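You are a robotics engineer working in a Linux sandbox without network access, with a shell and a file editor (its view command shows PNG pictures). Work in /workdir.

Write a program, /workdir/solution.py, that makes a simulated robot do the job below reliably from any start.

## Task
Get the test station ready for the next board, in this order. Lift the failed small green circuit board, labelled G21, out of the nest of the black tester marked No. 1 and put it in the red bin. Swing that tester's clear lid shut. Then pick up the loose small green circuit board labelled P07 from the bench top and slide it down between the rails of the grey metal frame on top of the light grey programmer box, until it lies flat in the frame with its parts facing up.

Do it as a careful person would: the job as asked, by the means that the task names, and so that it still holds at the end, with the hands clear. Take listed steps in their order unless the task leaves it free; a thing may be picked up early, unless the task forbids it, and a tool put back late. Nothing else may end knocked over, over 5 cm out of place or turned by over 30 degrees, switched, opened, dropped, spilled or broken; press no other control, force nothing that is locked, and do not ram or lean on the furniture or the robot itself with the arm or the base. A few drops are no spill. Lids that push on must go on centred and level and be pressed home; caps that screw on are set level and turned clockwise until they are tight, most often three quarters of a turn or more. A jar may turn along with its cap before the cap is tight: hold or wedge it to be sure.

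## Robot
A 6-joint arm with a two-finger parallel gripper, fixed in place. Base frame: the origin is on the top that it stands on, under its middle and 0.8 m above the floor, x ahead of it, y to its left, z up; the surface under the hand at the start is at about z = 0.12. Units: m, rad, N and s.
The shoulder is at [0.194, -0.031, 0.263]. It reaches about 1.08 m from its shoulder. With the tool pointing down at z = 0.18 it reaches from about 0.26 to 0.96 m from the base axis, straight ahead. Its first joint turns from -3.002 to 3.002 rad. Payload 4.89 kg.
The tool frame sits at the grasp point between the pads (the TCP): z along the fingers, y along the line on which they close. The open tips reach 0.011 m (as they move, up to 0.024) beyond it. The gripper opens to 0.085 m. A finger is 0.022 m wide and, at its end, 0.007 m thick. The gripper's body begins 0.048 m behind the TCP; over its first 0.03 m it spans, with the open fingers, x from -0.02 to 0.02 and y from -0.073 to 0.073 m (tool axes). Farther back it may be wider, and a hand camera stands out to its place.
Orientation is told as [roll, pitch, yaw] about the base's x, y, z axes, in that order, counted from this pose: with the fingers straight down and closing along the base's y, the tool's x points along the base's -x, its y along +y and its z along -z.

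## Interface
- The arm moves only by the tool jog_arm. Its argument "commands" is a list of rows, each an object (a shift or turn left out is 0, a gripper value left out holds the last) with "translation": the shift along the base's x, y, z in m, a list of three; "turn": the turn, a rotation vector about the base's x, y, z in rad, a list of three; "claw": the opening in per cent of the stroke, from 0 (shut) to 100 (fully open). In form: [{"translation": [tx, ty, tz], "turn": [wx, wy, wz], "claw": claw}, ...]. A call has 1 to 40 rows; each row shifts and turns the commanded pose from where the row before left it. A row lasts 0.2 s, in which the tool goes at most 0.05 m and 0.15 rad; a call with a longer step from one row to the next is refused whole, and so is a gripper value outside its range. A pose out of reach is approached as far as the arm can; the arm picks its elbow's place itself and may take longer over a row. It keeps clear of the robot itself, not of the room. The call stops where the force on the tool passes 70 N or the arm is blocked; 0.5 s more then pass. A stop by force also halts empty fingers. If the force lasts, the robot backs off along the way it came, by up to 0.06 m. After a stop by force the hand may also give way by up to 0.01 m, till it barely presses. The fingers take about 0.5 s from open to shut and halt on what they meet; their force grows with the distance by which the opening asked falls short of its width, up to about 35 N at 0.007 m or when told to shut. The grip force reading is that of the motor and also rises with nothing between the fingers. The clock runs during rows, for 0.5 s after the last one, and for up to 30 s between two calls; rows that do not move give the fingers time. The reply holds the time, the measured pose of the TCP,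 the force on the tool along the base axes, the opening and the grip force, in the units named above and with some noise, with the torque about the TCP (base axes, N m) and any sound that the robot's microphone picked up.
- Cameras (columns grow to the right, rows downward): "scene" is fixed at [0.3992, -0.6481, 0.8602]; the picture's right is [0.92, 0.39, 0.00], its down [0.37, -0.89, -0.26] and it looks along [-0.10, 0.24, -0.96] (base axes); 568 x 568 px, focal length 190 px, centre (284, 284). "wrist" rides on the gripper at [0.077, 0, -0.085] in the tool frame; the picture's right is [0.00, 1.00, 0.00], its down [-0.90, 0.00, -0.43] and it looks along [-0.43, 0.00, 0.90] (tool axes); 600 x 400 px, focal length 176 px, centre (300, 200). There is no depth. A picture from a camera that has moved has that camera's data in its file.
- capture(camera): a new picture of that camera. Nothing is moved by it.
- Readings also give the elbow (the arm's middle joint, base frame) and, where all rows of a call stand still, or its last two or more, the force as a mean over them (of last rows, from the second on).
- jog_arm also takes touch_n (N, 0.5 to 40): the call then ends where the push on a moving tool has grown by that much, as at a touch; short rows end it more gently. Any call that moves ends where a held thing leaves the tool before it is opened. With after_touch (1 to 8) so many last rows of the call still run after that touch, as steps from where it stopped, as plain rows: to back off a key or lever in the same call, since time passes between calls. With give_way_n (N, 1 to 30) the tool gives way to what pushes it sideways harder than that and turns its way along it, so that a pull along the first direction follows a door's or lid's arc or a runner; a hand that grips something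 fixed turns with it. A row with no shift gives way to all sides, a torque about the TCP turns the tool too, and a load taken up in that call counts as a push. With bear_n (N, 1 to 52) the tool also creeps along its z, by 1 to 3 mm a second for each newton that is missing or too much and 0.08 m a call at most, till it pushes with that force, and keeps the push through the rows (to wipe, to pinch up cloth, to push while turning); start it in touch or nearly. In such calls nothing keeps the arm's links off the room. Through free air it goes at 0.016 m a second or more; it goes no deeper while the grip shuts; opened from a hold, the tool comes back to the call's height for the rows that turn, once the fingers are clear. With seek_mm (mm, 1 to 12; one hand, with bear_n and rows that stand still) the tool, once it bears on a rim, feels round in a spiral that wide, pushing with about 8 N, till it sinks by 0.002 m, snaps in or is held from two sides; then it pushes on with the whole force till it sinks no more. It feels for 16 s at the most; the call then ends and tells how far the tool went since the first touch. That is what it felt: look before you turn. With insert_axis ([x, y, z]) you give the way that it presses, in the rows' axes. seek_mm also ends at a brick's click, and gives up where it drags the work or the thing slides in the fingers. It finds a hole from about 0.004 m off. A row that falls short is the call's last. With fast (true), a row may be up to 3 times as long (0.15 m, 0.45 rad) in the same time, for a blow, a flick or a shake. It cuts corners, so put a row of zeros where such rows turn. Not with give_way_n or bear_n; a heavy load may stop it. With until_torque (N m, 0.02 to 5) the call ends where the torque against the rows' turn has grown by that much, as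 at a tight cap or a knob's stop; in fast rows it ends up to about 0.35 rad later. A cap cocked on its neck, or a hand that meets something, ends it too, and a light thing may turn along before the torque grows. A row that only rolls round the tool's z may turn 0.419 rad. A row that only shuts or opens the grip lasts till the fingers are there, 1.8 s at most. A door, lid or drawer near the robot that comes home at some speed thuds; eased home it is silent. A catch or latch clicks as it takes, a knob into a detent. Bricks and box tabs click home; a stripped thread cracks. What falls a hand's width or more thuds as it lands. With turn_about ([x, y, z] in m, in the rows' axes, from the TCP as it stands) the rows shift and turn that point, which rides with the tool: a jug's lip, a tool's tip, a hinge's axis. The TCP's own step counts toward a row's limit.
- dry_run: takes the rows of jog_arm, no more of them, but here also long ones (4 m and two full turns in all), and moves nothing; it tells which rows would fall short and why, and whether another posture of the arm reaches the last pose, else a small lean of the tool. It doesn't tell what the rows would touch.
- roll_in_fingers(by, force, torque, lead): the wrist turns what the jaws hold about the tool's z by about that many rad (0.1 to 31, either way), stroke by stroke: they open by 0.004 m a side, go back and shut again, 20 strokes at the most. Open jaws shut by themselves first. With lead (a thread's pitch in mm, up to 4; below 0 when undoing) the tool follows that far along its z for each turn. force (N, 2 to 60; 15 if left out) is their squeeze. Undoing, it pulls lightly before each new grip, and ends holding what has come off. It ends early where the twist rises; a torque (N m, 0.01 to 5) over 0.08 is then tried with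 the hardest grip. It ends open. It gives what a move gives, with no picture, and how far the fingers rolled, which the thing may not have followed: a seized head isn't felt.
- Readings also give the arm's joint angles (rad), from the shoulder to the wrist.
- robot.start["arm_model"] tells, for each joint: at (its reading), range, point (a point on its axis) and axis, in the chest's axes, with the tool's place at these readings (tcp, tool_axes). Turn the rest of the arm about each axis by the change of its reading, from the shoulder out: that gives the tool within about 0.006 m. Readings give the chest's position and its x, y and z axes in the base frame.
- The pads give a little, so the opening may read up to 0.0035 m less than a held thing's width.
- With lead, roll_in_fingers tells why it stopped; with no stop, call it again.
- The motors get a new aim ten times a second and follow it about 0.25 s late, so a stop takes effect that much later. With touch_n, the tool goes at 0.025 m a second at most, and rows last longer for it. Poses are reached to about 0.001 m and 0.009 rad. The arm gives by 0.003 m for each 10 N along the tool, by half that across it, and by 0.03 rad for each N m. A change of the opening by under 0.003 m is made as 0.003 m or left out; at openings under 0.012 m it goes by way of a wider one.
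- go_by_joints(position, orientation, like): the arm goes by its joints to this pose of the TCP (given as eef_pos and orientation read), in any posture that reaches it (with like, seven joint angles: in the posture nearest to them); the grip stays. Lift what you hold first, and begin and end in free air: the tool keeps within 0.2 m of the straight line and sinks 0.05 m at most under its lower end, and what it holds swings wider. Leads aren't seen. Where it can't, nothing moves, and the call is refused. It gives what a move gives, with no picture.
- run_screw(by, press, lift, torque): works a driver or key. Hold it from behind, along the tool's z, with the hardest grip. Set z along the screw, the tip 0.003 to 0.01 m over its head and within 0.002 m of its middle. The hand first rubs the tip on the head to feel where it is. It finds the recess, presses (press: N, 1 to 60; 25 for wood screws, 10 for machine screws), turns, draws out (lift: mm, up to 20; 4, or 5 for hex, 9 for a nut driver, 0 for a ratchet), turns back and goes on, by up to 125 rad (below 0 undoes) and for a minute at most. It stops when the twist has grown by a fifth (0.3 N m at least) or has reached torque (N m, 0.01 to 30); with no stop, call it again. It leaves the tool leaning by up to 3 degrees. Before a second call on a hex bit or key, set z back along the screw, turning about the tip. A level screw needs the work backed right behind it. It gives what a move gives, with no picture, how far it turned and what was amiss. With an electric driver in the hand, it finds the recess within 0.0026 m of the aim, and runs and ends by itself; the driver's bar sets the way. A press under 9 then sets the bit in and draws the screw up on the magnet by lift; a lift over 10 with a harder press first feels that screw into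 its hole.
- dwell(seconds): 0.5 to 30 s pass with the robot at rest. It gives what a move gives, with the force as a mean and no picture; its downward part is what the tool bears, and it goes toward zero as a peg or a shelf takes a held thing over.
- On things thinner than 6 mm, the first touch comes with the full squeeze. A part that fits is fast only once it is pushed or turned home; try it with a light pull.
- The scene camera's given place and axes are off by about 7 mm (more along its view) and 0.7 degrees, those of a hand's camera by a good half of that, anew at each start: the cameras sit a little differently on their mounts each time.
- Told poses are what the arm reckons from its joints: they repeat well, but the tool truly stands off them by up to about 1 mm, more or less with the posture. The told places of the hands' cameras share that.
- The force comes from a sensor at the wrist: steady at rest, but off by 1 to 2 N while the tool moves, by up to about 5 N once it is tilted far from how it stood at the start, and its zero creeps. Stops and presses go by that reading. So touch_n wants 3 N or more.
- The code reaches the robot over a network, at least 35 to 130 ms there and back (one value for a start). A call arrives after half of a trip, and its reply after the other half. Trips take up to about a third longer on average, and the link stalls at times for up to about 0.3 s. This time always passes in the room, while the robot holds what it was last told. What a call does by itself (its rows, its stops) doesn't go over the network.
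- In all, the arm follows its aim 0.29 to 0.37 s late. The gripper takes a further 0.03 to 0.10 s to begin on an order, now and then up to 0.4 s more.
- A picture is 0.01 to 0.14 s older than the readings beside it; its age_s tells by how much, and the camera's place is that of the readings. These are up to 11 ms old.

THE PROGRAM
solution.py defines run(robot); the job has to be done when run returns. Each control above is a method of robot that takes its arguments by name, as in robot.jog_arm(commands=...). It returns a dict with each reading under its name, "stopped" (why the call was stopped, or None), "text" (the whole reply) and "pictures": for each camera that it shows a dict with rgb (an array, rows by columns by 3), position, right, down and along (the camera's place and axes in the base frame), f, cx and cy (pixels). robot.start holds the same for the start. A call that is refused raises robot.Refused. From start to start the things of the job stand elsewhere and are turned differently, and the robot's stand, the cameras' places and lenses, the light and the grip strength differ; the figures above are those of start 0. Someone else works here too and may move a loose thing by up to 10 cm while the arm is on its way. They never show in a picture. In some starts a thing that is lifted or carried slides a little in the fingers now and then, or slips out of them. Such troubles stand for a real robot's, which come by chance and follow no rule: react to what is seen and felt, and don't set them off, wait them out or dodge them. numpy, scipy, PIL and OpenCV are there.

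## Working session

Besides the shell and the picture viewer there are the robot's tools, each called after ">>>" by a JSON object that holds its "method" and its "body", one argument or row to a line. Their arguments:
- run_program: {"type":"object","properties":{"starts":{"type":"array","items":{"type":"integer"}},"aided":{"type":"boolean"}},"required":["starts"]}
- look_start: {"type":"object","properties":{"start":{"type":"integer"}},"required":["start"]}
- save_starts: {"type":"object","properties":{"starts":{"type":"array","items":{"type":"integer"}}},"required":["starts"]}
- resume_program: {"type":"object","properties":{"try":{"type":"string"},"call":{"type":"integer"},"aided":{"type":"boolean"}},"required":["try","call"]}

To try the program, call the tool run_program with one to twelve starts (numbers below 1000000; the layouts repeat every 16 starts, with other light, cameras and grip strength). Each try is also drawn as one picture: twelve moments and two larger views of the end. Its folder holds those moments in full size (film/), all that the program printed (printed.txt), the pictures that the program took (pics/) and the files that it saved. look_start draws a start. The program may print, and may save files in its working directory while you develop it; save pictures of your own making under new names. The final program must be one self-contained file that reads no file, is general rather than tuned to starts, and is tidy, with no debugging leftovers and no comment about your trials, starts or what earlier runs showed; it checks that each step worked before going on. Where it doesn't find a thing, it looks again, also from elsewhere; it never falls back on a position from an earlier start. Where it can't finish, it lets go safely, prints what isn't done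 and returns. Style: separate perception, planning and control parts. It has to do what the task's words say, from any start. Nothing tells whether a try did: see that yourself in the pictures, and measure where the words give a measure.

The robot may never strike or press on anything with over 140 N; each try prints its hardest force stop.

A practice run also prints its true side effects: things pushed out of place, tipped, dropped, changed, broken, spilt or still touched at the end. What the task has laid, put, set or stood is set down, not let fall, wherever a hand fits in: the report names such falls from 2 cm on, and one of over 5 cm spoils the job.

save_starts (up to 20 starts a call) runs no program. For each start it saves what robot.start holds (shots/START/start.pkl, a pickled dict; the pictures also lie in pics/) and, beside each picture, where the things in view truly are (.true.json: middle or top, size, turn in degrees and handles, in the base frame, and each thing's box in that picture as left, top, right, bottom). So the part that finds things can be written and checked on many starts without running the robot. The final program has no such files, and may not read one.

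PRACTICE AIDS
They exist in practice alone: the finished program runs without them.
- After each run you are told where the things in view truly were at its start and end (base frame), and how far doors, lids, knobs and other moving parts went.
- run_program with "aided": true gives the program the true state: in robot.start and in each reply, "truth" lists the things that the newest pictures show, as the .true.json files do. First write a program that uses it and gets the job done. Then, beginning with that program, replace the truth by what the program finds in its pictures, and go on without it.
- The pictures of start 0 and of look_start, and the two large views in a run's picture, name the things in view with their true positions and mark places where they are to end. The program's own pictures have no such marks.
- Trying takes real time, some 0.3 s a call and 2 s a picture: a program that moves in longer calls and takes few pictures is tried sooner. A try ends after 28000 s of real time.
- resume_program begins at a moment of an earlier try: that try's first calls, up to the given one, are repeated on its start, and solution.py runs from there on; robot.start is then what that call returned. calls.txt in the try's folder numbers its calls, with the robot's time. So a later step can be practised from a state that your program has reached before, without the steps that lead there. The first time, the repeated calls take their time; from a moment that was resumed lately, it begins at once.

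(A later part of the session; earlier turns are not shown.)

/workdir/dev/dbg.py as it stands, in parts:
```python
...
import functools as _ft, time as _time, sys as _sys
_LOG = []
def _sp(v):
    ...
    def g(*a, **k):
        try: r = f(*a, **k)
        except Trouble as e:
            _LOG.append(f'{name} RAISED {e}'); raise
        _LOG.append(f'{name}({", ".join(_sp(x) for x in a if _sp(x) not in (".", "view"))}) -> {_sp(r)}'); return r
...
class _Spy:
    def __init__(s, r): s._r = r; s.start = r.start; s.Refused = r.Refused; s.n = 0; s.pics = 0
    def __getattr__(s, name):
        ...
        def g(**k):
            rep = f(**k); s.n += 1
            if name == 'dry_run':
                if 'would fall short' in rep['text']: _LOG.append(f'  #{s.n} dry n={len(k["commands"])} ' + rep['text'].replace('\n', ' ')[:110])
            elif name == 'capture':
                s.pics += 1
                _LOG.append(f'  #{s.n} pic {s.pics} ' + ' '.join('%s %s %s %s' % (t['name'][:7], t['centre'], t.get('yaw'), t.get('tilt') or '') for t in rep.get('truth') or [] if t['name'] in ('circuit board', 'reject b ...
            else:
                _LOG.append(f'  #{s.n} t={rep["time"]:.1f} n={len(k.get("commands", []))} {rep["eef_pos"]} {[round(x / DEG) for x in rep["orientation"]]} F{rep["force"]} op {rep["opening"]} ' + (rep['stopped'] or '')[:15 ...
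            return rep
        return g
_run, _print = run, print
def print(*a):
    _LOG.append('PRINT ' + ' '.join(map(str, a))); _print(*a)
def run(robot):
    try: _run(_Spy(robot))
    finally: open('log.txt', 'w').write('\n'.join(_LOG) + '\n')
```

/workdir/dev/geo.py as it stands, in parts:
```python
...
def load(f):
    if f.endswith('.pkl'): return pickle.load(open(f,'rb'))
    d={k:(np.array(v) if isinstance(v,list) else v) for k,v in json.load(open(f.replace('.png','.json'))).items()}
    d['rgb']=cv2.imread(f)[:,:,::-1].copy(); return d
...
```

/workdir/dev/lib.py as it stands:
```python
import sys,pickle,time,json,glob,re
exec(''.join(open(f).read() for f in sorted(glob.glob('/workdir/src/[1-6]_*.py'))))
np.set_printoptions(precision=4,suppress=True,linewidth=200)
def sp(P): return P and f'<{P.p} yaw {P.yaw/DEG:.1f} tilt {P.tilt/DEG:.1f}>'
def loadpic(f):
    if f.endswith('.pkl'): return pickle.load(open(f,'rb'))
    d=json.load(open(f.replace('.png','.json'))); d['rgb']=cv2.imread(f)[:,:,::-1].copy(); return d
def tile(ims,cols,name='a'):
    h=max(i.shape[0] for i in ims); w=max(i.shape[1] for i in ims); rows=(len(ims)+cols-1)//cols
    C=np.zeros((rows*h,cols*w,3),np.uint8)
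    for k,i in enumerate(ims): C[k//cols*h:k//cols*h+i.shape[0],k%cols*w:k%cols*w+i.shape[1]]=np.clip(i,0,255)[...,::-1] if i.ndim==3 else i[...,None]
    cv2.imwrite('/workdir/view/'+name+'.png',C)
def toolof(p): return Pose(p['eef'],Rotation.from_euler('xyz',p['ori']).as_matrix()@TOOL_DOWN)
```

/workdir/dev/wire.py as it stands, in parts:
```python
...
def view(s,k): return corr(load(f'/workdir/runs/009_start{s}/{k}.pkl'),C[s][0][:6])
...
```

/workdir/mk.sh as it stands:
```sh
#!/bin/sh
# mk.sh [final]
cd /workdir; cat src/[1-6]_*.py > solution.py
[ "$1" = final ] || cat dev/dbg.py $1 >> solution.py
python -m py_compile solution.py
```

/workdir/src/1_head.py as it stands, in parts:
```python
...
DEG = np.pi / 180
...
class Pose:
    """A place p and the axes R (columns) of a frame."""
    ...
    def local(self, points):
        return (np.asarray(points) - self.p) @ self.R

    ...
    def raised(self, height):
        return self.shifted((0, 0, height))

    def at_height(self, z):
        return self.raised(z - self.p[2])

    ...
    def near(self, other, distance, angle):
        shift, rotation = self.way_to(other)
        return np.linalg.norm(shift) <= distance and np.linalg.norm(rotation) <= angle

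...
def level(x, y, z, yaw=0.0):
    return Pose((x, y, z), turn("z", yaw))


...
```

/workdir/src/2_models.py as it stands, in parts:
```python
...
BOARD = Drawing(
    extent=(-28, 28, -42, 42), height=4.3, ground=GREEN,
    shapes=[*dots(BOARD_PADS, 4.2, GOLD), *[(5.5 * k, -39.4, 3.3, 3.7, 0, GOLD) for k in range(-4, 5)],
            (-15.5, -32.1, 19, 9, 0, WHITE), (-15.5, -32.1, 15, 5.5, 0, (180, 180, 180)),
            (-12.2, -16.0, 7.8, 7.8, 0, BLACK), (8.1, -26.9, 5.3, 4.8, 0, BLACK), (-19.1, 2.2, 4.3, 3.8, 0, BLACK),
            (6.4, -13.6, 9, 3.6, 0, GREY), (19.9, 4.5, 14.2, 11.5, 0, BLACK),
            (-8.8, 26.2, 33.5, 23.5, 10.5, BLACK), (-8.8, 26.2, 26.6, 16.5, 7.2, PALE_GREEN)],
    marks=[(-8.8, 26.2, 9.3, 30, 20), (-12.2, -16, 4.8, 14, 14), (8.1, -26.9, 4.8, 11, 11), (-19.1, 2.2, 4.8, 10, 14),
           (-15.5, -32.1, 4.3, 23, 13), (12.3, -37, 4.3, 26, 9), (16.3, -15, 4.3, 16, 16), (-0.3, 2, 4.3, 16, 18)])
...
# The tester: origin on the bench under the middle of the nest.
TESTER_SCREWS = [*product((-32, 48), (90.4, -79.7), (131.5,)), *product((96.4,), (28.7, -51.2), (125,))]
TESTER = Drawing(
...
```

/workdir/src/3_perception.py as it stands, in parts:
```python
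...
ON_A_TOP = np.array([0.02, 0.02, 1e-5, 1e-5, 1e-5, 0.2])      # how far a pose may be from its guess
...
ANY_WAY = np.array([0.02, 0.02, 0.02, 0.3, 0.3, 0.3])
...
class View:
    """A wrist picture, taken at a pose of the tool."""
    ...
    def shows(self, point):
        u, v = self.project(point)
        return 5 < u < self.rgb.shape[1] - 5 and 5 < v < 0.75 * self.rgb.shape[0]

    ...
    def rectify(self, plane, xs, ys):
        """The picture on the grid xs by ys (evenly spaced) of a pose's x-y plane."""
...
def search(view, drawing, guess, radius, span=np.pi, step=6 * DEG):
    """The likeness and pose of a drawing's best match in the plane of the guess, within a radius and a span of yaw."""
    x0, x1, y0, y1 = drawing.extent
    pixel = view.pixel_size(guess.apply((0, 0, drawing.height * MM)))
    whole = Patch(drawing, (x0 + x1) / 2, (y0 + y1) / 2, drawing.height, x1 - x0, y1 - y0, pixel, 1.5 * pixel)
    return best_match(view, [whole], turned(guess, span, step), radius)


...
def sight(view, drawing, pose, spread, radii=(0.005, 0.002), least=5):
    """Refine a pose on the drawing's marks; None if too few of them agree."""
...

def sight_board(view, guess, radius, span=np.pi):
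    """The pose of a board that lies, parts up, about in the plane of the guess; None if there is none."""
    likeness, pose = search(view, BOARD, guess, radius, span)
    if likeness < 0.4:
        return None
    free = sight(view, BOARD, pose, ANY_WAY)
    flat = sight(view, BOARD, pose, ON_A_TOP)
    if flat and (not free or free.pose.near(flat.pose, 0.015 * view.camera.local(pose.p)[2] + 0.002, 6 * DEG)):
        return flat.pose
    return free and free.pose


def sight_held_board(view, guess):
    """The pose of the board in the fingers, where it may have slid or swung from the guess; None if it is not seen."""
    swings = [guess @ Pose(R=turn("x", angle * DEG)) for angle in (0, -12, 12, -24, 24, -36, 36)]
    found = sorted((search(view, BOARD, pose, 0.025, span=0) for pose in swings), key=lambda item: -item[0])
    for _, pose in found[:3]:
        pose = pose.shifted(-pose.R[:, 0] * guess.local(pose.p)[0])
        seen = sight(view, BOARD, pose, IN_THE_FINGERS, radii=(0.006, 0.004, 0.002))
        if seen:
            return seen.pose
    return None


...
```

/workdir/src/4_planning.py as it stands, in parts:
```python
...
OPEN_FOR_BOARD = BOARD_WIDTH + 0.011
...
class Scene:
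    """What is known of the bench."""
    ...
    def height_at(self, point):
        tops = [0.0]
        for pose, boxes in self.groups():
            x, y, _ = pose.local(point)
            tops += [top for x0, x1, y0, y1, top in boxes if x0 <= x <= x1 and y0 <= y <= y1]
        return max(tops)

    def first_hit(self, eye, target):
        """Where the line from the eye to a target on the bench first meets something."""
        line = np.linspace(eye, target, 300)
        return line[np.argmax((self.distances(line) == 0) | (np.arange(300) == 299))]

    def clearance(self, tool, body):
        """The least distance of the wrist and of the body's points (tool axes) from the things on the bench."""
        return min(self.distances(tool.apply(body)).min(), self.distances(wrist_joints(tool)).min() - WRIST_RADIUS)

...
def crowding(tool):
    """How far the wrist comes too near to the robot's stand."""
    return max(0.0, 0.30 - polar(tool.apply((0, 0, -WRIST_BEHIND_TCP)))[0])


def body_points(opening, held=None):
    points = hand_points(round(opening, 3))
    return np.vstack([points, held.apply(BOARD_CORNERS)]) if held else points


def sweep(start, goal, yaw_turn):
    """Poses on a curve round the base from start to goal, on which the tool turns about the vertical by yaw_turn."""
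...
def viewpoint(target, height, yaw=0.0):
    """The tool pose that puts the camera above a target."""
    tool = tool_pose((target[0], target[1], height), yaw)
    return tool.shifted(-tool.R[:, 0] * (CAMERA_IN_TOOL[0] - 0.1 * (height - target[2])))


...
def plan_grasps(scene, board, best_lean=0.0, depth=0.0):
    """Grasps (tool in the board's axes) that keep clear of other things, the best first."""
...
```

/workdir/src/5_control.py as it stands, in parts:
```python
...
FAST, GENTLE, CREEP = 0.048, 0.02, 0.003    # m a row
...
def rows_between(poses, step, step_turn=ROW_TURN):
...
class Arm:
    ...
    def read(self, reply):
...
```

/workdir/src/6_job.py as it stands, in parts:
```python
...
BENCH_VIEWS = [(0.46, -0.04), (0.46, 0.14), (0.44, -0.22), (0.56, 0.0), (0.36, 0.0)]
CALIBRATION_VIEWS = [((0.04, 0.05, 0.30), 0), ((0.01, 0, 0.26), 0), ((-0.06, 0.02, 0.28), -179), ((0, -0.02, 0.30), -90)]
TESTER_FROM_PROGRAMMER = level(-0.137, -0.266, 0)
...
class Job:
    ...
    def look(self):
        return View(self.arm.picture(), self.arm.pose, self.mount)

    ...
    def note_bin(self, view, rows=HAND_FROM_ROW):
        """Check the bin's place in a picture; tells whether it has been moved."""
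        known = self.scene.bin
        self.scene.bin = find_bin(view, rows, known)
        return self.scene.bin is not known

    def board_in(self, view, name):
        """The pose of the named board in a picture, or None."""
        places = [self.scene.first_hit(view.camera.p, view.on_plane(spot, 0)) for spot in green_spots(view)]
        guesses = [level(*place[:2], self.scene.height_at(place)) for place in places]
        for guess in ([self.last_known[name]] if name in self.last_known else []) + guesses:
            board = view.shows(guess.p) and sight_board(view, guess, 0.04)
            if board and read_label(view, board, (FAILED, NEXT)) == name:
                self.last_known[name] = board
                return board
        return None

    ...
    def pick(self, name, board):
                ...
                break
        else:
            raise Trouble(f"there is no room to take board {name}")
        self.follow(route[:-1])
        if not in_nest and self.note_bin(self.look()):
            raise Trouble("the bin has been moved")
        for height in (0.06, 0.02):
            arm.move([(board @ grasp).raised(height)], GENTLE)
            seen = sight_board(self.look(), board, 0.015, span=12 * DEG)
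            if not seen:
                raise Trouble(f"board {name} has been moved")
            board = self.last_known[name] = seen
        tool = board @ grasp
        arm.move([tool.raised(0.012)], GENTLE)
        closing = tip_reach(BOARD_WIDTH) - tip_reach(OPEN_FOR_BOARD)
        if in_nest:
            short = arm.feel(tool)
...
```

```bash
cd /workdir; python - <<'E'
s=open('src/2_models.py').read()
s=s.replace('(-8.8, 26.2, 33.5','(-8.8, 26.8, 33.5').replace('(-8.8, 26.2, 26.6','(-8.8, 26.8, 26.6').replace('(-8.8, 26.2, 9.3, 30, 20)','(-8.8, 26.8, 9.1, 30, 20)')
s=s.replace('(-19.1, 2.2, 4.3, 3.8','(-19, 2, 4.3, 3.8').replace('(8.1, -26.9, 5.3','(8, -27, 5.3').replace('(8.1, -26.9, 4.8','(8, -27, 4.8').replace('(-19.1, 2.2, 4.8','(-19, 2, 4.8')
s=s.replace('product((-32, 48), (90.4, -79.7), (131.5,)), *product((96.4,), (28.7, -51.2), (125,))','product((-31.7, 48.3), (90.2, -79.8), (131.8,)), *product((97,), (28.5, -51.5), (125,))')
open('src/2_models.py','w').write(s)
s=open('src/3_perception.py').read()
a=s.index('def sight_board('); b=s.index('def sight_held_board(')
s=s[:a]+'''def sight_board(view, guess, radius, span=np.pi):
    """The pose of a board that lies, parts up, about in the plane of the guess; None if there is none.

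    Only from close by can it be told whether the board lies aslant or above that plane."""
    likeness, pose = search(view, BOARD, guess, radius, span)
    if likeness < 0.4:
        return None
    flat, free = sight(view, BOARD, pose, ON_A_TOP), sight(view, BOARD, pose, ANY_WAY)
    close = view.camera.local(pose.p)[2] < 0.2
    if free and (not flat or (close and not free.pose.near(flat.pose, 0.002, 4 * DEG))):
        return free.pose
    return flat and flat.pose


'''+s[b:]
open('src/3_perception.py','w').write(s)
s=open('src/6_job.py').read()
s=s.replace('((0.04, 0.05, 0.30), 0)','((0.05, 0.09, 0.30), 0)')
s=s.replace('return self.scene.bin is not known','return not self.scene.bin.near(known, 0.008, 4 * DEG)')
s=s.replace('''        guesses = [level(*place[:2], self.scene.height_at(place)) for place in places]
        for guess in ([self.last_known[name]] if name in self.last_known else []) + guesses:
            board = view.shows(guess.p) and sight_board(view, guess, 0.04)
''','''        for place in ([self.last_known[name].p] if name in self.last_known else []) + places:
            board = view.shows(place) and sight_board(view, self.scene.lying(place), 0.04)
''')
s=s.replace('seen = sight_board(self.look(), board, 0.015, span=12 * DEG)','seen = sight_board(self.look(), self.scene.lying(board.p, board.yaw), 0.015, span=12 * DEG)')
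open('src/6_job.py','w').write(s)
s=open('src/4_planning.py').read()
s=s.replace('''    def first_hit(''','''    def lying(self, point, yaw=0.0):
        """The pose of a thing that lies on whatever is under a point."""
        return level(point[0], point[1], self.height_at(point), yaw)

    def first_hit(''')
open('src/4_planning.py','w').write(s)
s=open('dev/dbg.py').read()
s=s.replace("if t['name'] in ('circuit board', 'reject bin')))","if t['name'] in ('circuit board', 'reject bin') and t['centre'][2] < 0.41))")
s=s.replace("_LOG.append(f'  #{s.n} pic {s.pics} ' + ' '.join(","_LOG.append(f'  #{s.n} pic ' + ' '.join(")
s=s.replace("'circuit board', 'reject bin')","'circuit board', 'reject bin')").replace("t['name'][:7]","t['name'][:1]")
s=s.replace('''            if name == 'dry_run':''','''            if name == 'capture': _PICS[s.n] = dict(rep['pictures'][k['camera']], eef=s.last['eef_pos'], ori=s.last['orientation'], truth=rep.get('truth'))
            if 'eef_pos' in rep: s.last = rep
            if name == 'dry_run':''')
s=s.replace("_LOG = []","_LOG = []; _PICS = {}; _JOB = []\nimport pickle as _pk")
s=s.replace("s.n = 0; s.pics = 0","s.n = 0; s.pics = 0; s.last = r.start")
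s=s.replace("finally: open('log.txt', 'w').write('\\n'.join(_LOG) + '\\n')","""finally:
        open('log.txt', 'w').write('\\n'.join(_LOG) + '\\n')
        j = _JOB[0]; pr = lambda P: P and (P.p, P.R)
        for p in _PICS.values(): p.pop('rgb')
        _pk.dump(dict(pics=_PICS, mount=pr(j.mount), programmer=pr(j.scene.programmer), tester=pr(j.scene.tester), bin=pr(j.scene.bin)), open('data.pkl', 'wb'))""")
s=s.replace("_run, _print = run, print","_init = Job.__init__\ndef _keep(s, r): _JOB.append(s); _init(s, r)\nJob.__init__ = _keep\n_run, _print = run, print")
open('dev/dbg.py','w').write(s)
E
./mk.sh
```

```text
(no output)
```

>>> {"method": "run_program", "body": {
  "starts": [1,2,3,4,5,6],
  "aided": true
}}

```text
start 1: the program ran to its end; ended at 138 s after 88 calls; force stops 0; side effects: none; picture: runs/012_start1/film.png
truly, at the start (base frame, m): circuit board middle [0.064, -0.778, 0.147], turned 180.0 degrees; reject bin middle [0.455, -0.003, 0.063], turned -38.0 degrees; far tester lid middle [0.25, -0.777, 0.202], turned to 128.0 degrees (shut 0.0, open 128.0); circuit board middle [0.305, -0.236, 0.005], turned -87.0 degrees; programmer nest top [0.201, -0.512, 0.204], turned -90.0 degrees; far tester probe nest middle [0.075, -0.766, 0.129], slid to -0.0 (shut 0.0, open 0.004); far tester power switch middle [-0.074, -0.813, 0.136], turned to 90.0 degrees (shut 0.0, open 90.0); turner head middle [-0.325, -0.616, 0.154], turned to 0.0 degrees (shut 0.0, open 180.0)
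truly, at the end (base frame, m): circuit board middle [0.45, -0.002, 0.009], turned -127.0 degrees; reject bin middle [0.455, -0.003, 0.063], turned -38.0 degrees; far tester lid middle [0.083, -0.777, 0.169], turned to -0.0 degrees (shut 0.0, open 128.0); circuit board middle [0.201, -0.512, 0.209], turned -90.0 degrees; programmer nest top [0.201, -0.512, 0.204], turned -90.0 degrees; far tester probe nest middle [0.075, -0.766, 0.129], slid to -0.0 (shut 0.0, open 0.004); thing middle [0.38, -0.373, 0.028], turned 180.0 degrees; tray clamp pad middle [0.182, -0.951, 0.439], slid to -0.0 (shut 0.0, open 0.02)
truly, parts that move: far tester lid turns from 0 (shut) to 128 (open) degrees: 128 at the start, -0 to 128 on the way, -0 at the end; far tester probe nest slides from 0 (shut) to 4 (open) mm: -0 at the start, -0 to -0 on the way, -0 at the end; far tester power switch turns from 0 (shut) to 90 (open) degrees: 90 at the start, 90 to 90 on the way, 90 at the end; turner head turns from 0 (shut) to 180 (open) degrees: 0 at the start, 0 to 0 on the way, 0 at the end; tray clamp pad slides from 0 (shut) to 20 (open) mm: -0 at the start, -0 to -0 on the way, -0 at the end; near tester lid turns from 0 (shut) to 128 (open) degrees: 128 at the start, 128 to 128 on the way, 128 at the end; far tester start button slides from 0 (shut) to 4 (open) mm: -0 at the start, -0 to -0 on the way, -0 at the end; far tester reset button slides from 0 (shut) to 4 (open) mm: -0 at the start, -0 to -0 on the way, -0 at the end
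The job is done.

start 2: the program ran to its end; ended at 132 s after 90 calls; force stops 0; side effects: none; picture: runs/012_start2/film.png
truly, at the start (base frame, m): circuit board middle [0.164, -0.728, 0.147], turned 180.0 degrees; reject bin middle [0.309, 0.074, 0.063], turned 14.0 degrees; far tester lid middle [0.35, -0.727, 0.202], turned to 128.0 degrees (shut 0.0, open 128.0); circuit board middle [0.42, -0.197, 0.005], turned -87.0 degrees; programmer nest top [0.301, -0.462, 0.204], turned -90.0 degrees; far tester probe nest middle [0.175, -0.716, 0.129], slid to -0.0 (shut 0.0, open 0.004); far tester power switch middle [0.026, -0.763, 0.136], turned to 90.0 degrees (shut 0.0, open 90.0); turner head middle [-0.224, -0.566, 0.154], turned to 0.0 degrees (shut 0.0, open 180.0); far tester start button middle [-0.038, -0.772, 0.131], slid to -0.0 (shut 0.0, open 0.004)
truly, at the end (base frame, m): circuit board middle [0.3, 0.095, 0.009], turned -76.0 degrees; reject bin middle [0.309, 0.074, 0.063], turned 14.0 degrees; far tester lid middle [0.184, -0.727, 0.169], turned to -0.0 degrees (shut 0.0, open 128.0); circuit board middle [0.301, -0.461, 0.209], turned -90.0 degrees; programmer nest top [0.301, -0.462, 0.204], turned -90.0 degrees; far tester probe nest middle [0.175, -0.716, 0.129], slid to -0.0 (shut 0.0, open 0.004); thing middle [0.48, -0.322, 0.028], turned 180.0 degrees; tray clamp pad middle [0.282, -0.901, 0.439], slid to -0.0 (shut 0.0, open 0.02)
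truly, parts that move: far tester lid turns from 0 (shut) to 128 (open) degrees: 128 at the start, -0 to 128 on the way, -0 at the end; far tester probe nest slides from 0 (shut) to 4 (open) mm: -0 at the start, -0 to -0 on the way, -0 at the end; far tester power switch turns from 0 (shut) to 90 (open) degrees: 90 at the start, 90 to 90 on the way, 90 at the end; turner head turns from 0 (shut) to 180 (open) degrees: 0 at the start, 0 to 0 on the way, 0 at the end; far tester start button slides from 0 (shut) to 4 (open) mm: -0 at the start, -0 to -0 on the way, -0 at the end; tray clamp pad slides from 0 (shut) to 20 (open) mm: -0 at the start, -0 to -0 on the way, -0 at the end; programmer power switch turns from 0 (shut) to 90 (open) degrees: 90 at the start, 90 to 90 on the way, 90 at the end; near tester power switch turns from 0 (shut) to 90 (open) degrees: 90 at the start, 90 to 90 on the way, 90 at the end
The job is done.

start 3: the program ran to its end; ended at 130 s after 86 calls; force stops 0; side effects: none; picture: runs/012_start3/film.png
truly, at the start (base frame, m): circuit board middle [0.164, -0.778, 0.147], turned 180.0 degrees; reject bin middle [0.362, 0.022, 0.063], turned 132.0 degrees; far tester lid middle [0.35, -0.777, 0.202], turned to 128.0 degrees (shut 0.0, open 128.0); circuit board middle [0.405, -0.171, 0.005], turned 120.0 degrees; programmer nest top [0.301, -0.512, 0.204], turned -90.0 degrees
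truly, at the end (base frame, m): circuit board middle [0.359, 0.027, 0.009], turned -137.0 degrees; reject bin middle [0.362, 0.022, 0.063], turned 132.0 degrees; far tester lid middle [0.184, -0.777, 0.169], turned to -0.0 degrees (shut 0.0, open 128.0); circuit board middle [0.301, -0.512, 0.209], turned -89.0 degrees; programmer nest top [0.301, -0.512, 0.204], turned -90.0 degrees; far tester probe nest middle [0.175, -0.766, 0.129], slid to -0.0 (shut 0.0, open 0.004); thing middle [0.48, -0.372, 0.028], turned 180.0 degrees; tray clamp pad middle [0.282, -0.951, 0.439], slid to -0.0 (shut 0.0, open 0.02)
truly, parts that move: far tester lid turns from 0 (shut) to 128 (open) degrees: 128 at the start, -0 to 128 on the way, -0 at the end; far tester probe nest slides from 0 (shut) to 4 (open) mm: -0 at the start, -0 to -0 on the way, -0 at the end; turner jaw switch turns from 0 (shut) to 90 (open) degrees: 0 at the start, 0 to 0 on the way, 0 at the end; far tester power switch turns from 0 (shut) to 90 (open) degrees: 90 at the start, 90 to 90 on the way, 90 at the end; tray clamp pad slides from 0 (shut) to 20 (open) mm: -0 at the start, -0 to -0 on the way, -0 at the end; near tester lid turns from 0 (shut) to 128 (open) degrees: 128 at the start, 128 to 128 on the way, 128 at the end; programmer power switch turns from 0 (shut) to 90 (open) degrees: 90 at the start, 90 to 90 on the way, 90 at the end; near tester probe nest slides from 0 (shut) to 4 (open) mm: -0 at the start, -0 to -0 on the way, -0 at the end
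The job is done.

start 4: the program ran to its end; ended at 101 s after 92 calls; force stops 0; side effects: none; picture: runs/012_start4/film.png
truly, at the start (base frame, m): circuit board middle [0.114, -0.728, 0.147], turned 180.0 degrees; reject bin middle [0.308, 0.097, 0.063], turned 86.0 degrees; far tester lid middle [0.3, -0.727, 0.202], turned to 128.0 degrees (shut 0.0, open 128.0); circuit board middle [0.37, -0.241, 0.005], turned 180.0 degrees; programmer nest top [0.251, -0.462, 0.204], turned -90.0 degrees
truly, at the end (base frame, m): circuit board middle [0.382, -0.103, 0.005], turned -2.0 degrees; reject bin middle [0.308, 0.098, 0.063], turned 86.0 degrees; far tester lid middle [0.3, -0.727, 0.202], turned to 128.0 degrees (shut 0.0, open 128.0); circuit board middle [0.37, -0.241, 0.005], turned 180.0 degrees; programmer nest top [0.251, -0.462, 0.204], turned -90.0 degrees; far tester probe nest middle [0.125, -0.716, 0.129], slid to -0.0 (shut 0.0, open 0.004); tray clamp pad middle [0.232, -0.901, 0.439], slid to -0.0 (shut 0.0, open 0.02); far tester power switch middle [-0.024, -0.763, 0.136], turned to 90.0 degrees (shut 0.0, open 90.0); far tester start button middle [-0.088, -0.772, 0.131], slid to -0.0 (shut 0.0, open 0.004); far tester reset button middle [-0.088, -0.818, 0.131], slid to -0.0 (shut 0.0, open 0.004); thing middle [0.4, -0.722, 0.045], turned -180.0 degrees
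truly, parts that move: far tester lid turns from 0 (shut) to 128 (open) degrees: 128 at the start, 128 to 128 on the way, 128 at the end; tray clamp pad slides from 0 (shut) to 20 (open) mm: -0 at the start, -0 to -0 on the way, -0 at the end; far tester probe nest slides from 0 (shut) to 4 (open) mm: -0 at the start, -0 to -0 on the way, -0 at the end; far tester power switch turns from 0 (shut) to 90 (open) degrees: 90 at the start, 90 to 90 on the way, 90 at the end; programmer power switch turns from 0 (shut) to 90 (open) degrees: 90 at the start, 90 to 90 on the way, 90 at the end; near tester lid turns from 0 (shut) to 128 (open) degrees: 128 at the start, 128 to 128 on the way, 128 at the end; near tester probe nest slides from 0 (shut) to 4 (open) mm: -0 at the start, -0 to -0 on the way, -0 at the end; near tester power switch turns from 0 (shut) to 90 (open) degrees: 90 at the start, 90 to 90 on the way, 90 at the end
G21: the board slipped out of the fingers
G21: the arm did not get through (out of reach)
G21: the arm did not get through (out of reach)
G21: the arm did not get through (out of reach)
G21: the arm did not get through (out of reach)
G21: the arm did not get through (out of reach)
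G21: the arm did not get through (out of reach)
Stopped: the arm did not get through (out of reach). Not done: put board G21 in the red bin; shut the tester's lid; put board P07 in the programmer.

start 5: the program ran to its end; ended at 147 s after 96 calls; force stops 0; side effects: none; picture: runs/012_start5/film.png
truly, at the start (base frame, m): circuit board middle [0.114, -0.728, 0.147], turned 180.0 degrees; reject bin middle [0.505, 0.144, 0.063], turned -11.0 degrees; far tester lid middle [0.3, -0.727, 0.202], turned to 128.0 degrees (shut 0.0, open 128.0); circuit board middle [0.378, -0.146, 0.005], turned 153.0 degrees; programmer nest top [0.251, -0.462, 0.204], turned -90.0 degrees; thing middle [0.485, -0.322, 0.028], turned 180.0 degrees; thing middle [0.43, -0.322, 0.028], turned 180.0 degrees; thing middle [0.375, -0.322, 0.028], turned 180.0 degrees
truly, at the end (base frame, m): circuit board middle [0.498, 0.143, 0.009], turned -100.0 degrees; reject bin middle [0.505, 0.144, 0.063], turned -11.0 degrees; far tester lid middle [0.134, -0.727, 0.169], turned to -0.0 degrees (shut 0.0, open 128.0); circuit board middle [0.252, -0.463, 0.209], turned -90.0 degrees; programmer nest top [0.251, -0.462, 0.204], turned -90.0 degrees; far tester probe nest middle [0.125, -0.716, 0.129], slid to -0.0 (shut 0.0, open 0.004); thing middle [0.43, -0.322, 0.028], turned 180.0 degrees; tray clamp pad middle [0.232, -0.901, 0.439], slid to -0.0 (shut 0.0, open 0.02)
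truly, parts that move: far tester lid turns from 0 (shut) to 128 (open) degrees: 128 at the start, -0 to 128 on the way, -0 at the end; tray clamp pad slides from 0 (shut) to 20 (open) mm: -0 at the start, -0 to -0 on the way, -0 at the end; far tester probe nest slides from 0 (shut) to 4 (open) mm: -0 at the start, -0 to 0.5 on the way, -0 at the end; far tester power switch turns from 0 (shut) to 90 (open) degrees: 90 at the start, 90 to 90 on the way, 90 at the end; near tester lid turns from 0 (shut) to 128 (open) degrees: 128 at the start, 128 to 128 on the way, 128 at the end; programmer power switch turns from 0 (shut) to 90 (open) degrees: 90 at the start, 90 to 90 on the way, 90 at the end; near tester probe nest slides from 0 (shut) to 4 (open) mm: -0 at the start, -0 to -0 on the way, -0 at the end; far tester start button slides from 0 (shut) to 4 (open) mm: -0 at the start, -0 to -0 on the way, -0 at the end
P07: the bin has been moved
The job is done.

start 6: the program ran to its end; ended at 280 s after 247 calls; force stops 0; side effects: none; picture: runs/012_start6/film.png
truly, at the start (base frame, m): circuit board middle [0.114, -0.778, 0.147], turned 180.0 degrees; reject bin middle [0.484, -0.047, 0.063], turned 51.0 degrees; far tester lid middle [0.3, -0.777, 0.202], turned to 128.0 degrees (shut 0.0, open 128.0); circuit board middle [0.387, -0.236, 0.005], turned -96.0 degrees; programmer nest top [0.251, -0.512, 0.204], turned -90.0 degrees; programmer power switch middle [0.235, -0.316, 0.103], turned to 90.0 degrees (shut 0.0, open 90.0); thing middle [0.485, -0.372, 0.028], turned 180.0 degrees; thing middle [0.43, -0.372, 0.028], turned 180.0 degrees; thing middle [0.375, -0.372, 0.028], turned 180.0 degrees
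truly, at the end (base frame, m): circuit board middle [0.48, -0.054, 0.009], turned -39.0 degrees; reject bin middle [0.484, -0.047, 0.063], turned 51.0 degrees; far tester lid middle [0.134, -0.777, 0.169], turned to -0.0 degrees (shut 0.0, open 128.0); circuit board middle [0.387, -0.236, 0.005], turned -96.0 degrees; programmer nest top [0.251, -0.512, 0.204], turned -90.0 degrees; programmer power switch middle [0.235, -0.316, 0.103], turned to 90.0 degrees (shut 0.0, open 90.0); far tester probe nest middle [0.125, -0.766, 0.129], slid to -0.0 (shut 0.0, open 0.004); far tester power switch middle [-0.024, -0.813, 0.136], turned to 90.0 degrees (shut 0.0, open 90.0); thing middle [0.375, -0.372, 0.028], turned 180.0 degrees
truly, parts that move: far tester lid turns from 0 (shut) to 128 (open) degrees: 128 at the start, -0 to 128 on the way, -0 at the end; programmer power switch turns from 0 (shut) to 90 (open) degrees: 90 at the start, 90 to 90 on the way, 90 at the end; far tester probe nest slides from 0 (shut) to 4 (open) mm: -0 at the start, -0 to -0 on the way, -0 at the end; turner jaw switch turns from 0 (shut) to 90 (open) degrees: 0 at the start, 0 to 0 on the way, 0 at the end; far tester power switch turns from 0 (shut) to 90 (open) degrees: 90 at the start, 90 to 90 on the way, 90 at the end; near tester lid turns from 0 (shut) to 128 (open) degrees: 128 at the start, 128 to 128 on the way, 128 at the end; far tester start button slides from 0 (shut) to 4 (open) mm: -0 at the start, -0 to -0 on the way, -0 at the end; far tester reset button slides from 0 (shut) to 4 (open) mm: -0 at the start, -0 to -0 on the way, -0 at the end
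P07: board P07 was not found
P07: board P07 was not found
P07: board P07 was not found
P07: board P07 was not found
P07: board P07 was not found
P07: board P07 was not found
P07: board P07 was not found
Stopped: board P07 was not found. Not done: put board P07 in the programmer.
```

```bash
cd /workdir; grep -n "" runs/012_start4/log.txt | sed -n '/^[0-9]*:pick(G21/,+22p' | cut -c1-260; echo; grep -n "" runs/012_start6/log.txt | sed -n '/swing_and_latch/,+12p' | cut -c1-200; echo; grep -B8 -A3 "PRINT P07" runs/012_start5/log.txt | cut -c1-200; grep -h -B5 "heard: click" runs/012_start5/log.txt | cut -c1-100
```

```text
44:pick(G21, <0.1137 -0.7282 0.1420 yaw 179.7 tilt 0.0>) -> None
45:  #39 t=54.7 n=11 [0.161, -0.4014, 0.2549] [0, -11, -91] F[-0.9, -0.3, -0.7] op 0.056 
46:  #41 t=59.6 n=26 [0.3402, 0.0142, 0.2553] [6, 4, 42] F[0.8, 0.7, -0.5] op 0.0492 stopped in row 21: the held thing left the tool; the commanded pose is now the measured oneheard: thud
47:put_in_bin RAISED the board slipped out of the fingers
48:PRINT G21: the board slipped out of the fingers
49:  #42 t=60.8 n=1 [0.3401, 0.0144, 0.2552] [6, 4, 42] F[0.7, 0.4, 0.1] op 0.0612 
50:  #43 t=61.9 n=2 [0.3401, 0.0143, 0.28] [6, 4, 42] F[-0.4, 0.8, 0.1] op 0.0616 
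51:  #44 pic c [0.382, -0.103, 0.005] -2.0 174 r [0.308, 0.098, 0.063] 86.0  c [0.37, -0.241, 0.005] 180.0 
52:sight_board(<0.3738 -0.2427 0.0000 yaw -0.0 tilt 0.0>, 0.0400) -> <0.3700 -0.2412 -0.0000 yaw 179.8 tilt 0.0>
53:read_label(<0.3700 -0.2412 -0.0000 yaw 179.8 tilt 0.0>, [G21, P07]) -> P07
54:sight_board(<0.1047 0.3136 0.1350 yaw -0.0 tilt 0.0>, 0.0400) -> None
55:  #46 t=68.8 n=28 [0.1609, -0.6859, 0.2823] [0, 0, 41] F[-0.9, 1.0, 0.2] op 0.0612 
56:  #47 pic c [0.382, -0.103, 0.005] -2.0 174 r [0.308, 0.098, 0.063] 86.0  c [0.37, -0.241, 0.005] 180.0 
57:sight_board(<0.1141 -0.7278 0.1420 yaw -0.0 tilt 0.0>, 0.0400) -> None
58:sight_board(<0.2333 -1.0187 0.0000 yaw -0.0 tilt 0.0>, 0.0400) -> None
59:  #49 t=71.4 n=14 [0.1241, -0.686, 0.282] [0, 0, 80] F[0.0, 0.3, 0.0] op 0.0612 
60:find_board RAISED the arm did not get through (out of reach)
61:PRINT G21: the arm did not get through (out of reach)
62:  #50 t=72.6 n=2 [0.1239, -0.6855, 0.3017] [0, 0, 80] F[-0.3, 0.8, -0.1] op 0.0616 
63:  #51 pic c [0.382, -0.103, 0.005] -2.0 174 r [0.308, 0.098, 0.063] 86.0  c [0.37, -0.241, 0.005] 180.0 
64:sight_board(<0.1141 -0.7278 0.1420 yaw -0.0 tilt 0.0>, 0.0400) -> None
65:sight_board(<-0.0951 -0.7730 0.1210 yaw -0.0 tilt 0.0>, 0.0400) -> None
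66:  #53 t=74.5 n=3 [0.1256, -0.6654, 0.2827] [0, 0, 80] F[0.0, 0.8, 0.2] op 0.0612 

70:swing_and_latch(2.2340) -> True
71:  #57 t=92.1 n=1 [0.068, -0.7742, 0.219] [0, -21, -90] F[0.2, 0.8, -1.0] op 0.0264 
72:  #58 t=93.8 n=5 [0.0686, -0.7453, 0.2945] [0, -20, -90] F[-0.6, 0.2, 0.1] op 0.0264 
73:  #60 t=98.5 n=20 [0.4399, -0.2204, 0.3206] [0, 0, 0] F[0.0, 0.0, 0.7] op 0.0264 
74:  #61 pic c [0.48, -0.054, 0.009] -39.0  r [0.484, -0.047, 0.063] 51.0  c [0.387, -0.236, 0.005] -96.0 
75:sight_board(<0.3786 -0.5576 0.0920 yaw -0.0 tilt 0.0>, 0.0400) -> None
76:  #63 t=100.7 n=6 [0.4598, -0.0397, 0.3199] [0, 0, 0] F[-0.7, 0.4, -0.1] op 0.0264 
77:  #64 pic c [0.48, -0.054, 0.009] -39.0  r [0.484, -0.047, 0.063] 51.0  c [0.387, -0.236, 0.005] -96.0 
78:sight_board(<0.4163 -0.5119 0.0920 yaw -0.0 tilt 0.0>, 0.0400) -> None
79:  #66 t=103.0 n=7 [0.4597, 0.1401, 0.3197] [0, 0, 0] F[0.2, 0.2, 0.3] op 0.0264 
80:  #67 pic c [0.48, -0.054, 0.009] -39.0  r [0.484, -0.047, 0.063] 51.0  c [0.387, -0.236, 0.005] -96.0 
81:  #69 t=106.2 n=12 [0.4401, -0.2206, 0.3203] [0, 0, 0] F[-1.0, 0.2, 0.5] op 0.0264 
82:  #70 pic c [0.48, -0.054, 0.009] -39.0  r [0.484, -0.047, 0.063] 51.0  c [0.387, -0.236, 0.005] -96.0 

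read_label(<0.3783 -0.1460 -0.0000 yaw 152.6 tilt 0.0>, [G21, P07]) -> P07
find_board(P07) -> <0.3783 -0.1460 -0.0000 yaw 152.6 tilt 0.0>
seated(<0.3783 -0.1460 -0.0000 yaw 152.6 tilt 0.0>) -> False
  #67 t=112.1 n=1 [0.4399, -0.2198, 0.32] [0, 0, 0] F[0.2, -0.6, 0.4] op 0.0663 
  #69 t=116.0 n=15 [0.386, -0.1321, 0.3199] [0, 0, -117] F[0.9, -0.5, 0.2] op 0.0663 
  #70 pic c [0.498, 0.143, 0.009] -100.0  r [0.505, 0.144, 0.063] -11.0  c [0.378, -0.146, 0.005] 153.0 
find_bin(218, <0.5042 0.1432 0.0000 yaw -10.6 tilt 0.0>) -> <0.5074 0.1584 0.0000 yaw -10.8 tilt 0.0>
pick RAISED the bin has been moved
PRINT P07: the bin has been moved
  #71 t=117.4 n=2 [0.3862, -0.1318, 0.34] [0, 0, -117] F[0.4, 0.2, 0.5] op 0.0663 
  #72 pic c [0.498, 0.143, 0.009] -100.0  r [0.505, 0.144, 0.063] -11.0  c [0.378, -0.146, 0.005] 153.0 
sight_board(<0.3783 -0.1460 0.0000 yaw -0.0 tilt 0.0>, 0.0400) -> <0.3775 -0.1462 -0.0000 yaw 152.9 tilt 0.0>
  #55 t=96.9 n=31 [0.072, -0.7246, 0.2247] [0, -20, -90] F[-1.7, 1.9, -2.5] op 0.0075 
  #56 t=97.9 n=1 [0.071, -0.7247, 0.2228] [0, -20, -90] F[-0.6, 0.2, -2.3] op 0.0075 
  #57 t=98.9 n=1 [0.0708, -0.7247, 0.2223] [0, -20, -90] F[-0.1, 0.7, -0.7] op 0.0075 
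  #58 t=99.8 n=1 [0.0702, -0.7247, 0.2211] [0, -20, -90] F[2.6, -0.9, 2.6] op 0.0075 
  #59 t=100.8 n=1 [0.0697, -0.7246, 0.2199] [0, -20, -90] F[3.0, -1.5, 3.2] op 0.0075 
  #60 t=101.8 n=1 [0.0689, -0.7247, 0.2176] [0, -20, -90] F[2.8, -1.2, 3.7] op 0.0075 heard: click
```

```bash
cd /workdir; cat >> dev/lib.py <<'E'
class Run:
    def __init__(s,d):
        s.d=f'/workdir/runs/{d}/'; s.data=pickle.load(open(s.d+'data.pkl','rb')); P=lambda k:s.data[k] and Pose(*s.data[k])
        s.mount=P('mount'); s.scene=Scene(P('programmer'),P('tester'),P('bin')); s.ids=list(s.data['pics'])
        s.files=dict(zip(s.ids,[f for f in sorted(glob.glob(s.d+'pics/*_wrist.png')) if '/000_' not in f]))
    def view(s,n):
        p=dict(s.data['pics'][n]); p['rgb']=cv2.imread(s.files[n])[:,:,::-1].copy(); v=View(p,toolof(p),s.mount); v.truth=p['truth']; return v
E
ls runs/012_start4/pics | head -30 | tr '\n' ' '; grep -c "" runs/012_start4/calls.txt; sed -n '44,49p' runs/012_start4/calls.txt | cut -c1-300
cat > /tmp/x.py <<'E'
exec(open('/workdir/dev/lib.py').read())
a=Run('012_start4'); b=Run('012_start6'); print(a.ids,len(a.files),len(b.ids),len(b.files))
v=a.view(44); w=b.view(61); g=np.arange(-200,200)*0.0003
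tile([v.rgb[:300],v.rectify(level(0.382,-0.103,0.008,-2*DEG),g,-g),w.rgb[:300],w.rectify(level(0.387,-0.236,0.004,-96*DEG),g,-g)],2)
for x in (v,w):
    print(x.rgb[:200].reshape(-1,3).mean(0))
print(w.rectify(level(0.387,-0.236,0.004,-96*DEG),g[130:230],g[100:230]).reshape(-1,3).mean(0), w.rectify(level(0.387,-0.15,0.004,-96*DEG),g[130:230],g[100:230]).reshape(-1,3).mean(0))
E
python /tmp/x.py
```

```text
000_scene.json 000_scene.png 000_wrist.json 000_wrist.png 003_wrist.json 003_wrist.png 007_wrist.json 007_wrist.png 010_wrist.json 010_wrist.png 015_wrist.json 015_wrist.png 019_wrist.json 019_wrist.png 023_wrist.json 023_wrist.png 026_wrist.json 026_wrist.png 030_wrist.json 030_wrist.png 031_wrist.json 031_wrist.png 037_wrist.json 037_wrist.png 039_wrist.json 039_wrist.png 045_wrist.json 045_wrist.png 054_wrist.json 054_wrist.png 92
44 62.0 s capture
45 62.4 s dry_run
46 68.8 s jog_arm
47 68.9 s capture
48 69.3 s dry_run
49 71.4 s jog_arm
[3, 6, 9, 12, 15, 18, 21, 24, 25, 30, 32, 37, 44, 47, 51, 54, 58, 61, 65, 68, 72, 75, 79, 82, 86, 89] 26 78 78
[110.8255  98.0731  84.6487]
[142.1871 122.0692 105.4521]
[171.8749 169.6999 137.919 ] [194.4271 172.4191 140.6031]
```

View /workdir/view/a.png

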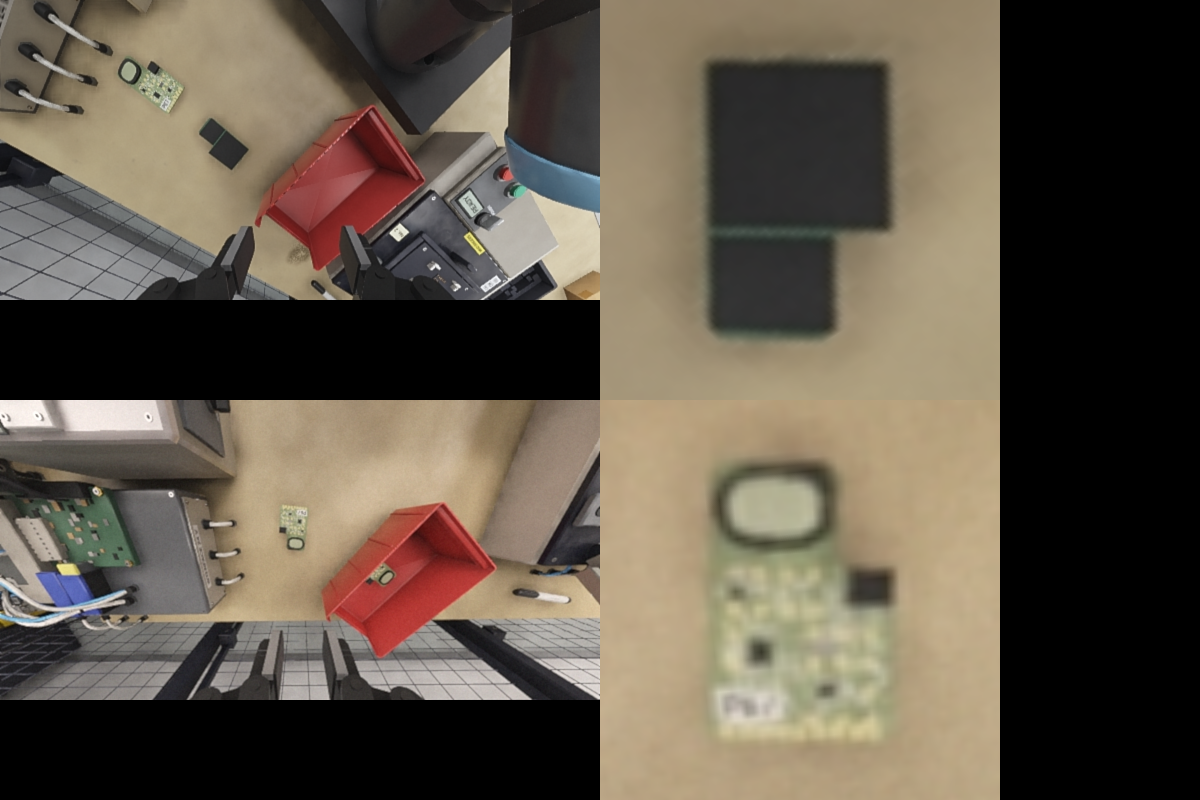

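```bash
cd /workdir; cat > dev/x1.py <<'E'
def _run(robot):
    j = Job(robot); a = j.arm
    _print(robot.start['joint angles'])
    for dy in (30, 45, 90):
        way = [p.at_height(0.28) for p in sweep(a.pose, viewpoint([0.114, -0.728, 0.142], 0.28, a.pose.yaw + dy * DEG), dy * DEG)]
        _print(dy, robot.dry_run(commands=rows_between([a.pose, *way], np.inf, np.inf))['text'])
    _print(robot.jog_arm(commands=rows_between([a.pose, *way], FAST))['text'])
E
cat > /tmp/x.py <<'E'
exec(open('/workdir/dev/lib.py').read())
LAY={}
for s in range(16):
    T=json.load(open(f'shots/{s}/pics/000_scene.true.json'))['things']+json.load(open(f'shots/{s}/pics/000_wrist.true.json'))['things']
    g=lambda n:[t for t in T if t['name']==n]
    F=level(*g('programmer nest')[0]['top'][:2],0); b=g('reject bin')[0]; p=[t for t in g('circuit board') if t['centre'][2]<0.1][0]
    sc=Scene(F,F@TESTER_FROM_PROGRAMMER,level(*b['centre'][:2],0,b['yaw']*DEG),True); B=level(*p['centre'][:2],0,p['yaw']*DEG)
    LAY[s]=(F.p,b['centre'],b['yaw'],p['centre'],p['yaw'])
    G=plan_grasps(sc,B); t=B@G[0] if G else None
    print(s,F.p[:2],b['centre'][:2],b['yaw'],p['centre'][:2],p['yaw'],len(G),G and (round(180-t.tilt/DEG),round(t.yaw/DEG),round(sc.clearance(t.raised(0.012),body_points(OPEN_FOR_BOARD)),3),round(crowding(t),3)))
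pickle.dump(LAY,open('dev/layouts.pkl','wb'))
E
python /tmp/x.py; ./mk.sh dev/x1.py
```

```text
0 [ 0.301 -0.462] [0.461, 0.007] 64.0 [0.436, -0.177] -26.0 36 (0, 64, np.float64(0.022), 0.0)
1 [ 0.201 -0.512] [0.455, -0.003] -38.0 [0.305, -0.236] -87.0 66 (0, 3, np.float64(0.035), 0.0)
2 [ 0.301 -0.462] [0.309, 0.074] 14.0 [0.42, -0.197] -87.0 72 (0, 3, np.float64(0.032), 0.0)
3 [ 0.301 -0.512] [0.362, 0.022] 132.0 [0.405, -0.171] 120.0 78 (0, -150, np.float64(0.028), 0.0)
4 [ 0.251 -0.462] [0.308, 0.097] 86.0 [0.37, -0.241] 180.0 54 (0, -90, np.float64(0.033), 0.0)
5 [ 0.251 -0.462] [0.505, 0.144] -11.0 [0.378, -0.146] 153.0 70 (0, -117, np.float64(0.072), 0.0)
6 [ 0.251 -0.512] [0.484, -0.047] 51.0 [0.387, -0.236] -96.0 78 (0, -6, np.float64(0.044), 0.0)
7 [ 0.251 -0.462] [0.455, 0.033] -118.0 [0.388, -0.19] -157.0 72 (0, -67, np.float64(0.066), 0.0)
8 [ 0.251 -0.462] [0.296, 0.084] -179.0 [0.366, -0.185] 46.0 66 (0, 136, np.float64(0.043), 0.0)
9 [ 0.301 -0.462] [0.56, -0.029] 89.0 [0.432, -0.198] 35.0 60 (0, 125, np.float64(0.036), 0.0)
10 [ 0.301 -0.462] [0.451, 0.055] -92.0 [0.44, -0.155] 3.0 62 (0, 93, np.float64(0.057), 0.0)
11 [ 0.251 -0.512] [0.324, -0.049] -39.0 [0.37, -0.253] 180.0 37 (0, 90, np.float64(0.023), 0.0)
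12 [ 0.201 -0.462] [0.47, -0.031] -179.0 [0.32, -0.231] 180.0 57 (0, -90, np.float64(0.038), 0.0)
13 [ 0.301 -0.462] [0.35, 0.052] -91.0 [0.429, -0.176] -105.0 78 (0, -15, np.float64(0.055), 0.0)
14 [ 0.251 -0.462] [0.477, 0.068] 118.0 [0.37, -0.206] 180.0 66 (0, -90, np.float64(0.039), 0.0)
15 [ 0.301 -0.462] [0.57, 0.092] 24.0 [0.42, -0.23] 180.0 59 (0, -90, np.float64(0.039), 0.0)
```

>>> {"method": "resume_program", "body": {
  "try": "012_start4",
  "call": 46,
  "aided": true
}}

```text
start 4: the program crashed; ended at 69 s after 0 calls; force stops 0; side effects: none; picture: runs/013_start4/film.png
truly, at the start (base frame, m): circuit board middle [0.114, -0.728, 0.147], turned 180.0 degrees; reject bin middle [0.308, 0.097, 0.063], turned 86.0 degrees; far tester lid middle [0.3, -0.727, 0.202], turned to 128.0 degrees (shut 0.0, open 128.0); circuit board middle [0.37, -0.241, 0.005], turned 180.0 degrees; programmer nest top [0.251, -0.462, 0.204], turned -90.0 degrees
truly, at the end (base frame, m): circuit board middle [0.382, -0.103, 0.005], turned -2.0 degrees; reject bin middle [0.308, 0.098, 0.063], turned 86.0 degrees; far tester lid middle [0.3, -0.727, 0.202], turned to 128.0 degrees (shut 0.0, open 128.0); circuit board middle [0.37, -0.241, 0.005], turned 180.0 degrees; programmer nest top [0.251, -0.462, 0.204], turned -90.0 degrees; far tester probe nest middle [0.125, -0.716, 0.129], slid to -0.0 (shut 0.0, open 0.004); tray clamp pad middle [0.232, -0.901, 0.439], slid to -0.0 (shut 0.0, open 0.02); thing middle [0.4, -0.722, 0.045], turned -180.0 degrees
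truly, parts that move: far tester lid turns from 0 (shut) to 128 (open) degrees: 128 at the start, 128 to 128 on the way, 128 at the end; tray clamp pad slides from 0 (shut) to 20 (open) mm: -0 at the start, -0 to -0 on the way, -0 at the end; far tester probe nest slides from 0 (shut) to 4 (open) mm: -0 at the start, -0 to -0 on the way, -0 at the end; far tester power switch turns from 0 (shut) to 90 (open) degrees: 90 at the start, 90 to 90 on the way, 90 at the end; near tester lid turns from 0 (shut) to 128 (open) degrees: 128 at the start, 128 to 128 on the way, 128 at the end; near tester probe nest slides from 0 (shut) to 4 (open) mm: -0 at the start, -0 to -0 on the way, -0 at the end; near tester power switch turns from 0 (shut) to 90 (open) degrees: 90 at the start, 90 to 90 on the way, 90 at the end; far tester start button slides from 0 (shut) to 4 (open) mm: -0 at the start, -0 to -0 on the way, -0 at the end
Traceback (most recent call last):
  File "solution.py", line 1113, in run
    try: _run(_Spy(robot))
         ~~~~^^^^^^^^^^^^^
  File "solution.py", line 1120, in _run
    j = Job(robot); a = j.arm
  File "solution.py", line 1107, in _keep
    def _keep(s, r): _JOB.append(s); _init(s, r)
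                                     ~~~~~^^^^^^
  File "solution.py", line 746, in __init__
    self.mount = told_mount(robot.start["pictures"]["wrist"], self.arm.pose)
                            ~~~~~~~~~~~~~~~~~~~~~~~^^^^^^^^^
KeyError: 'wrist'

During handling of the above exception, another exception occurred:

Traceback (most recent call last):
  File "solution.py", line 1118, in run
    _pk.dump(dict(pics=_PICS, mount=pr(j.mount), programmer=pr(j.scene.programmer), tester=pr(j.scene.tester), bin=pr(j.scene.bin)), open('data.pkl', 'wb'))
                                       ^^^^^^^
AttributeError: 'Job' object has no attribute 'mount'
```

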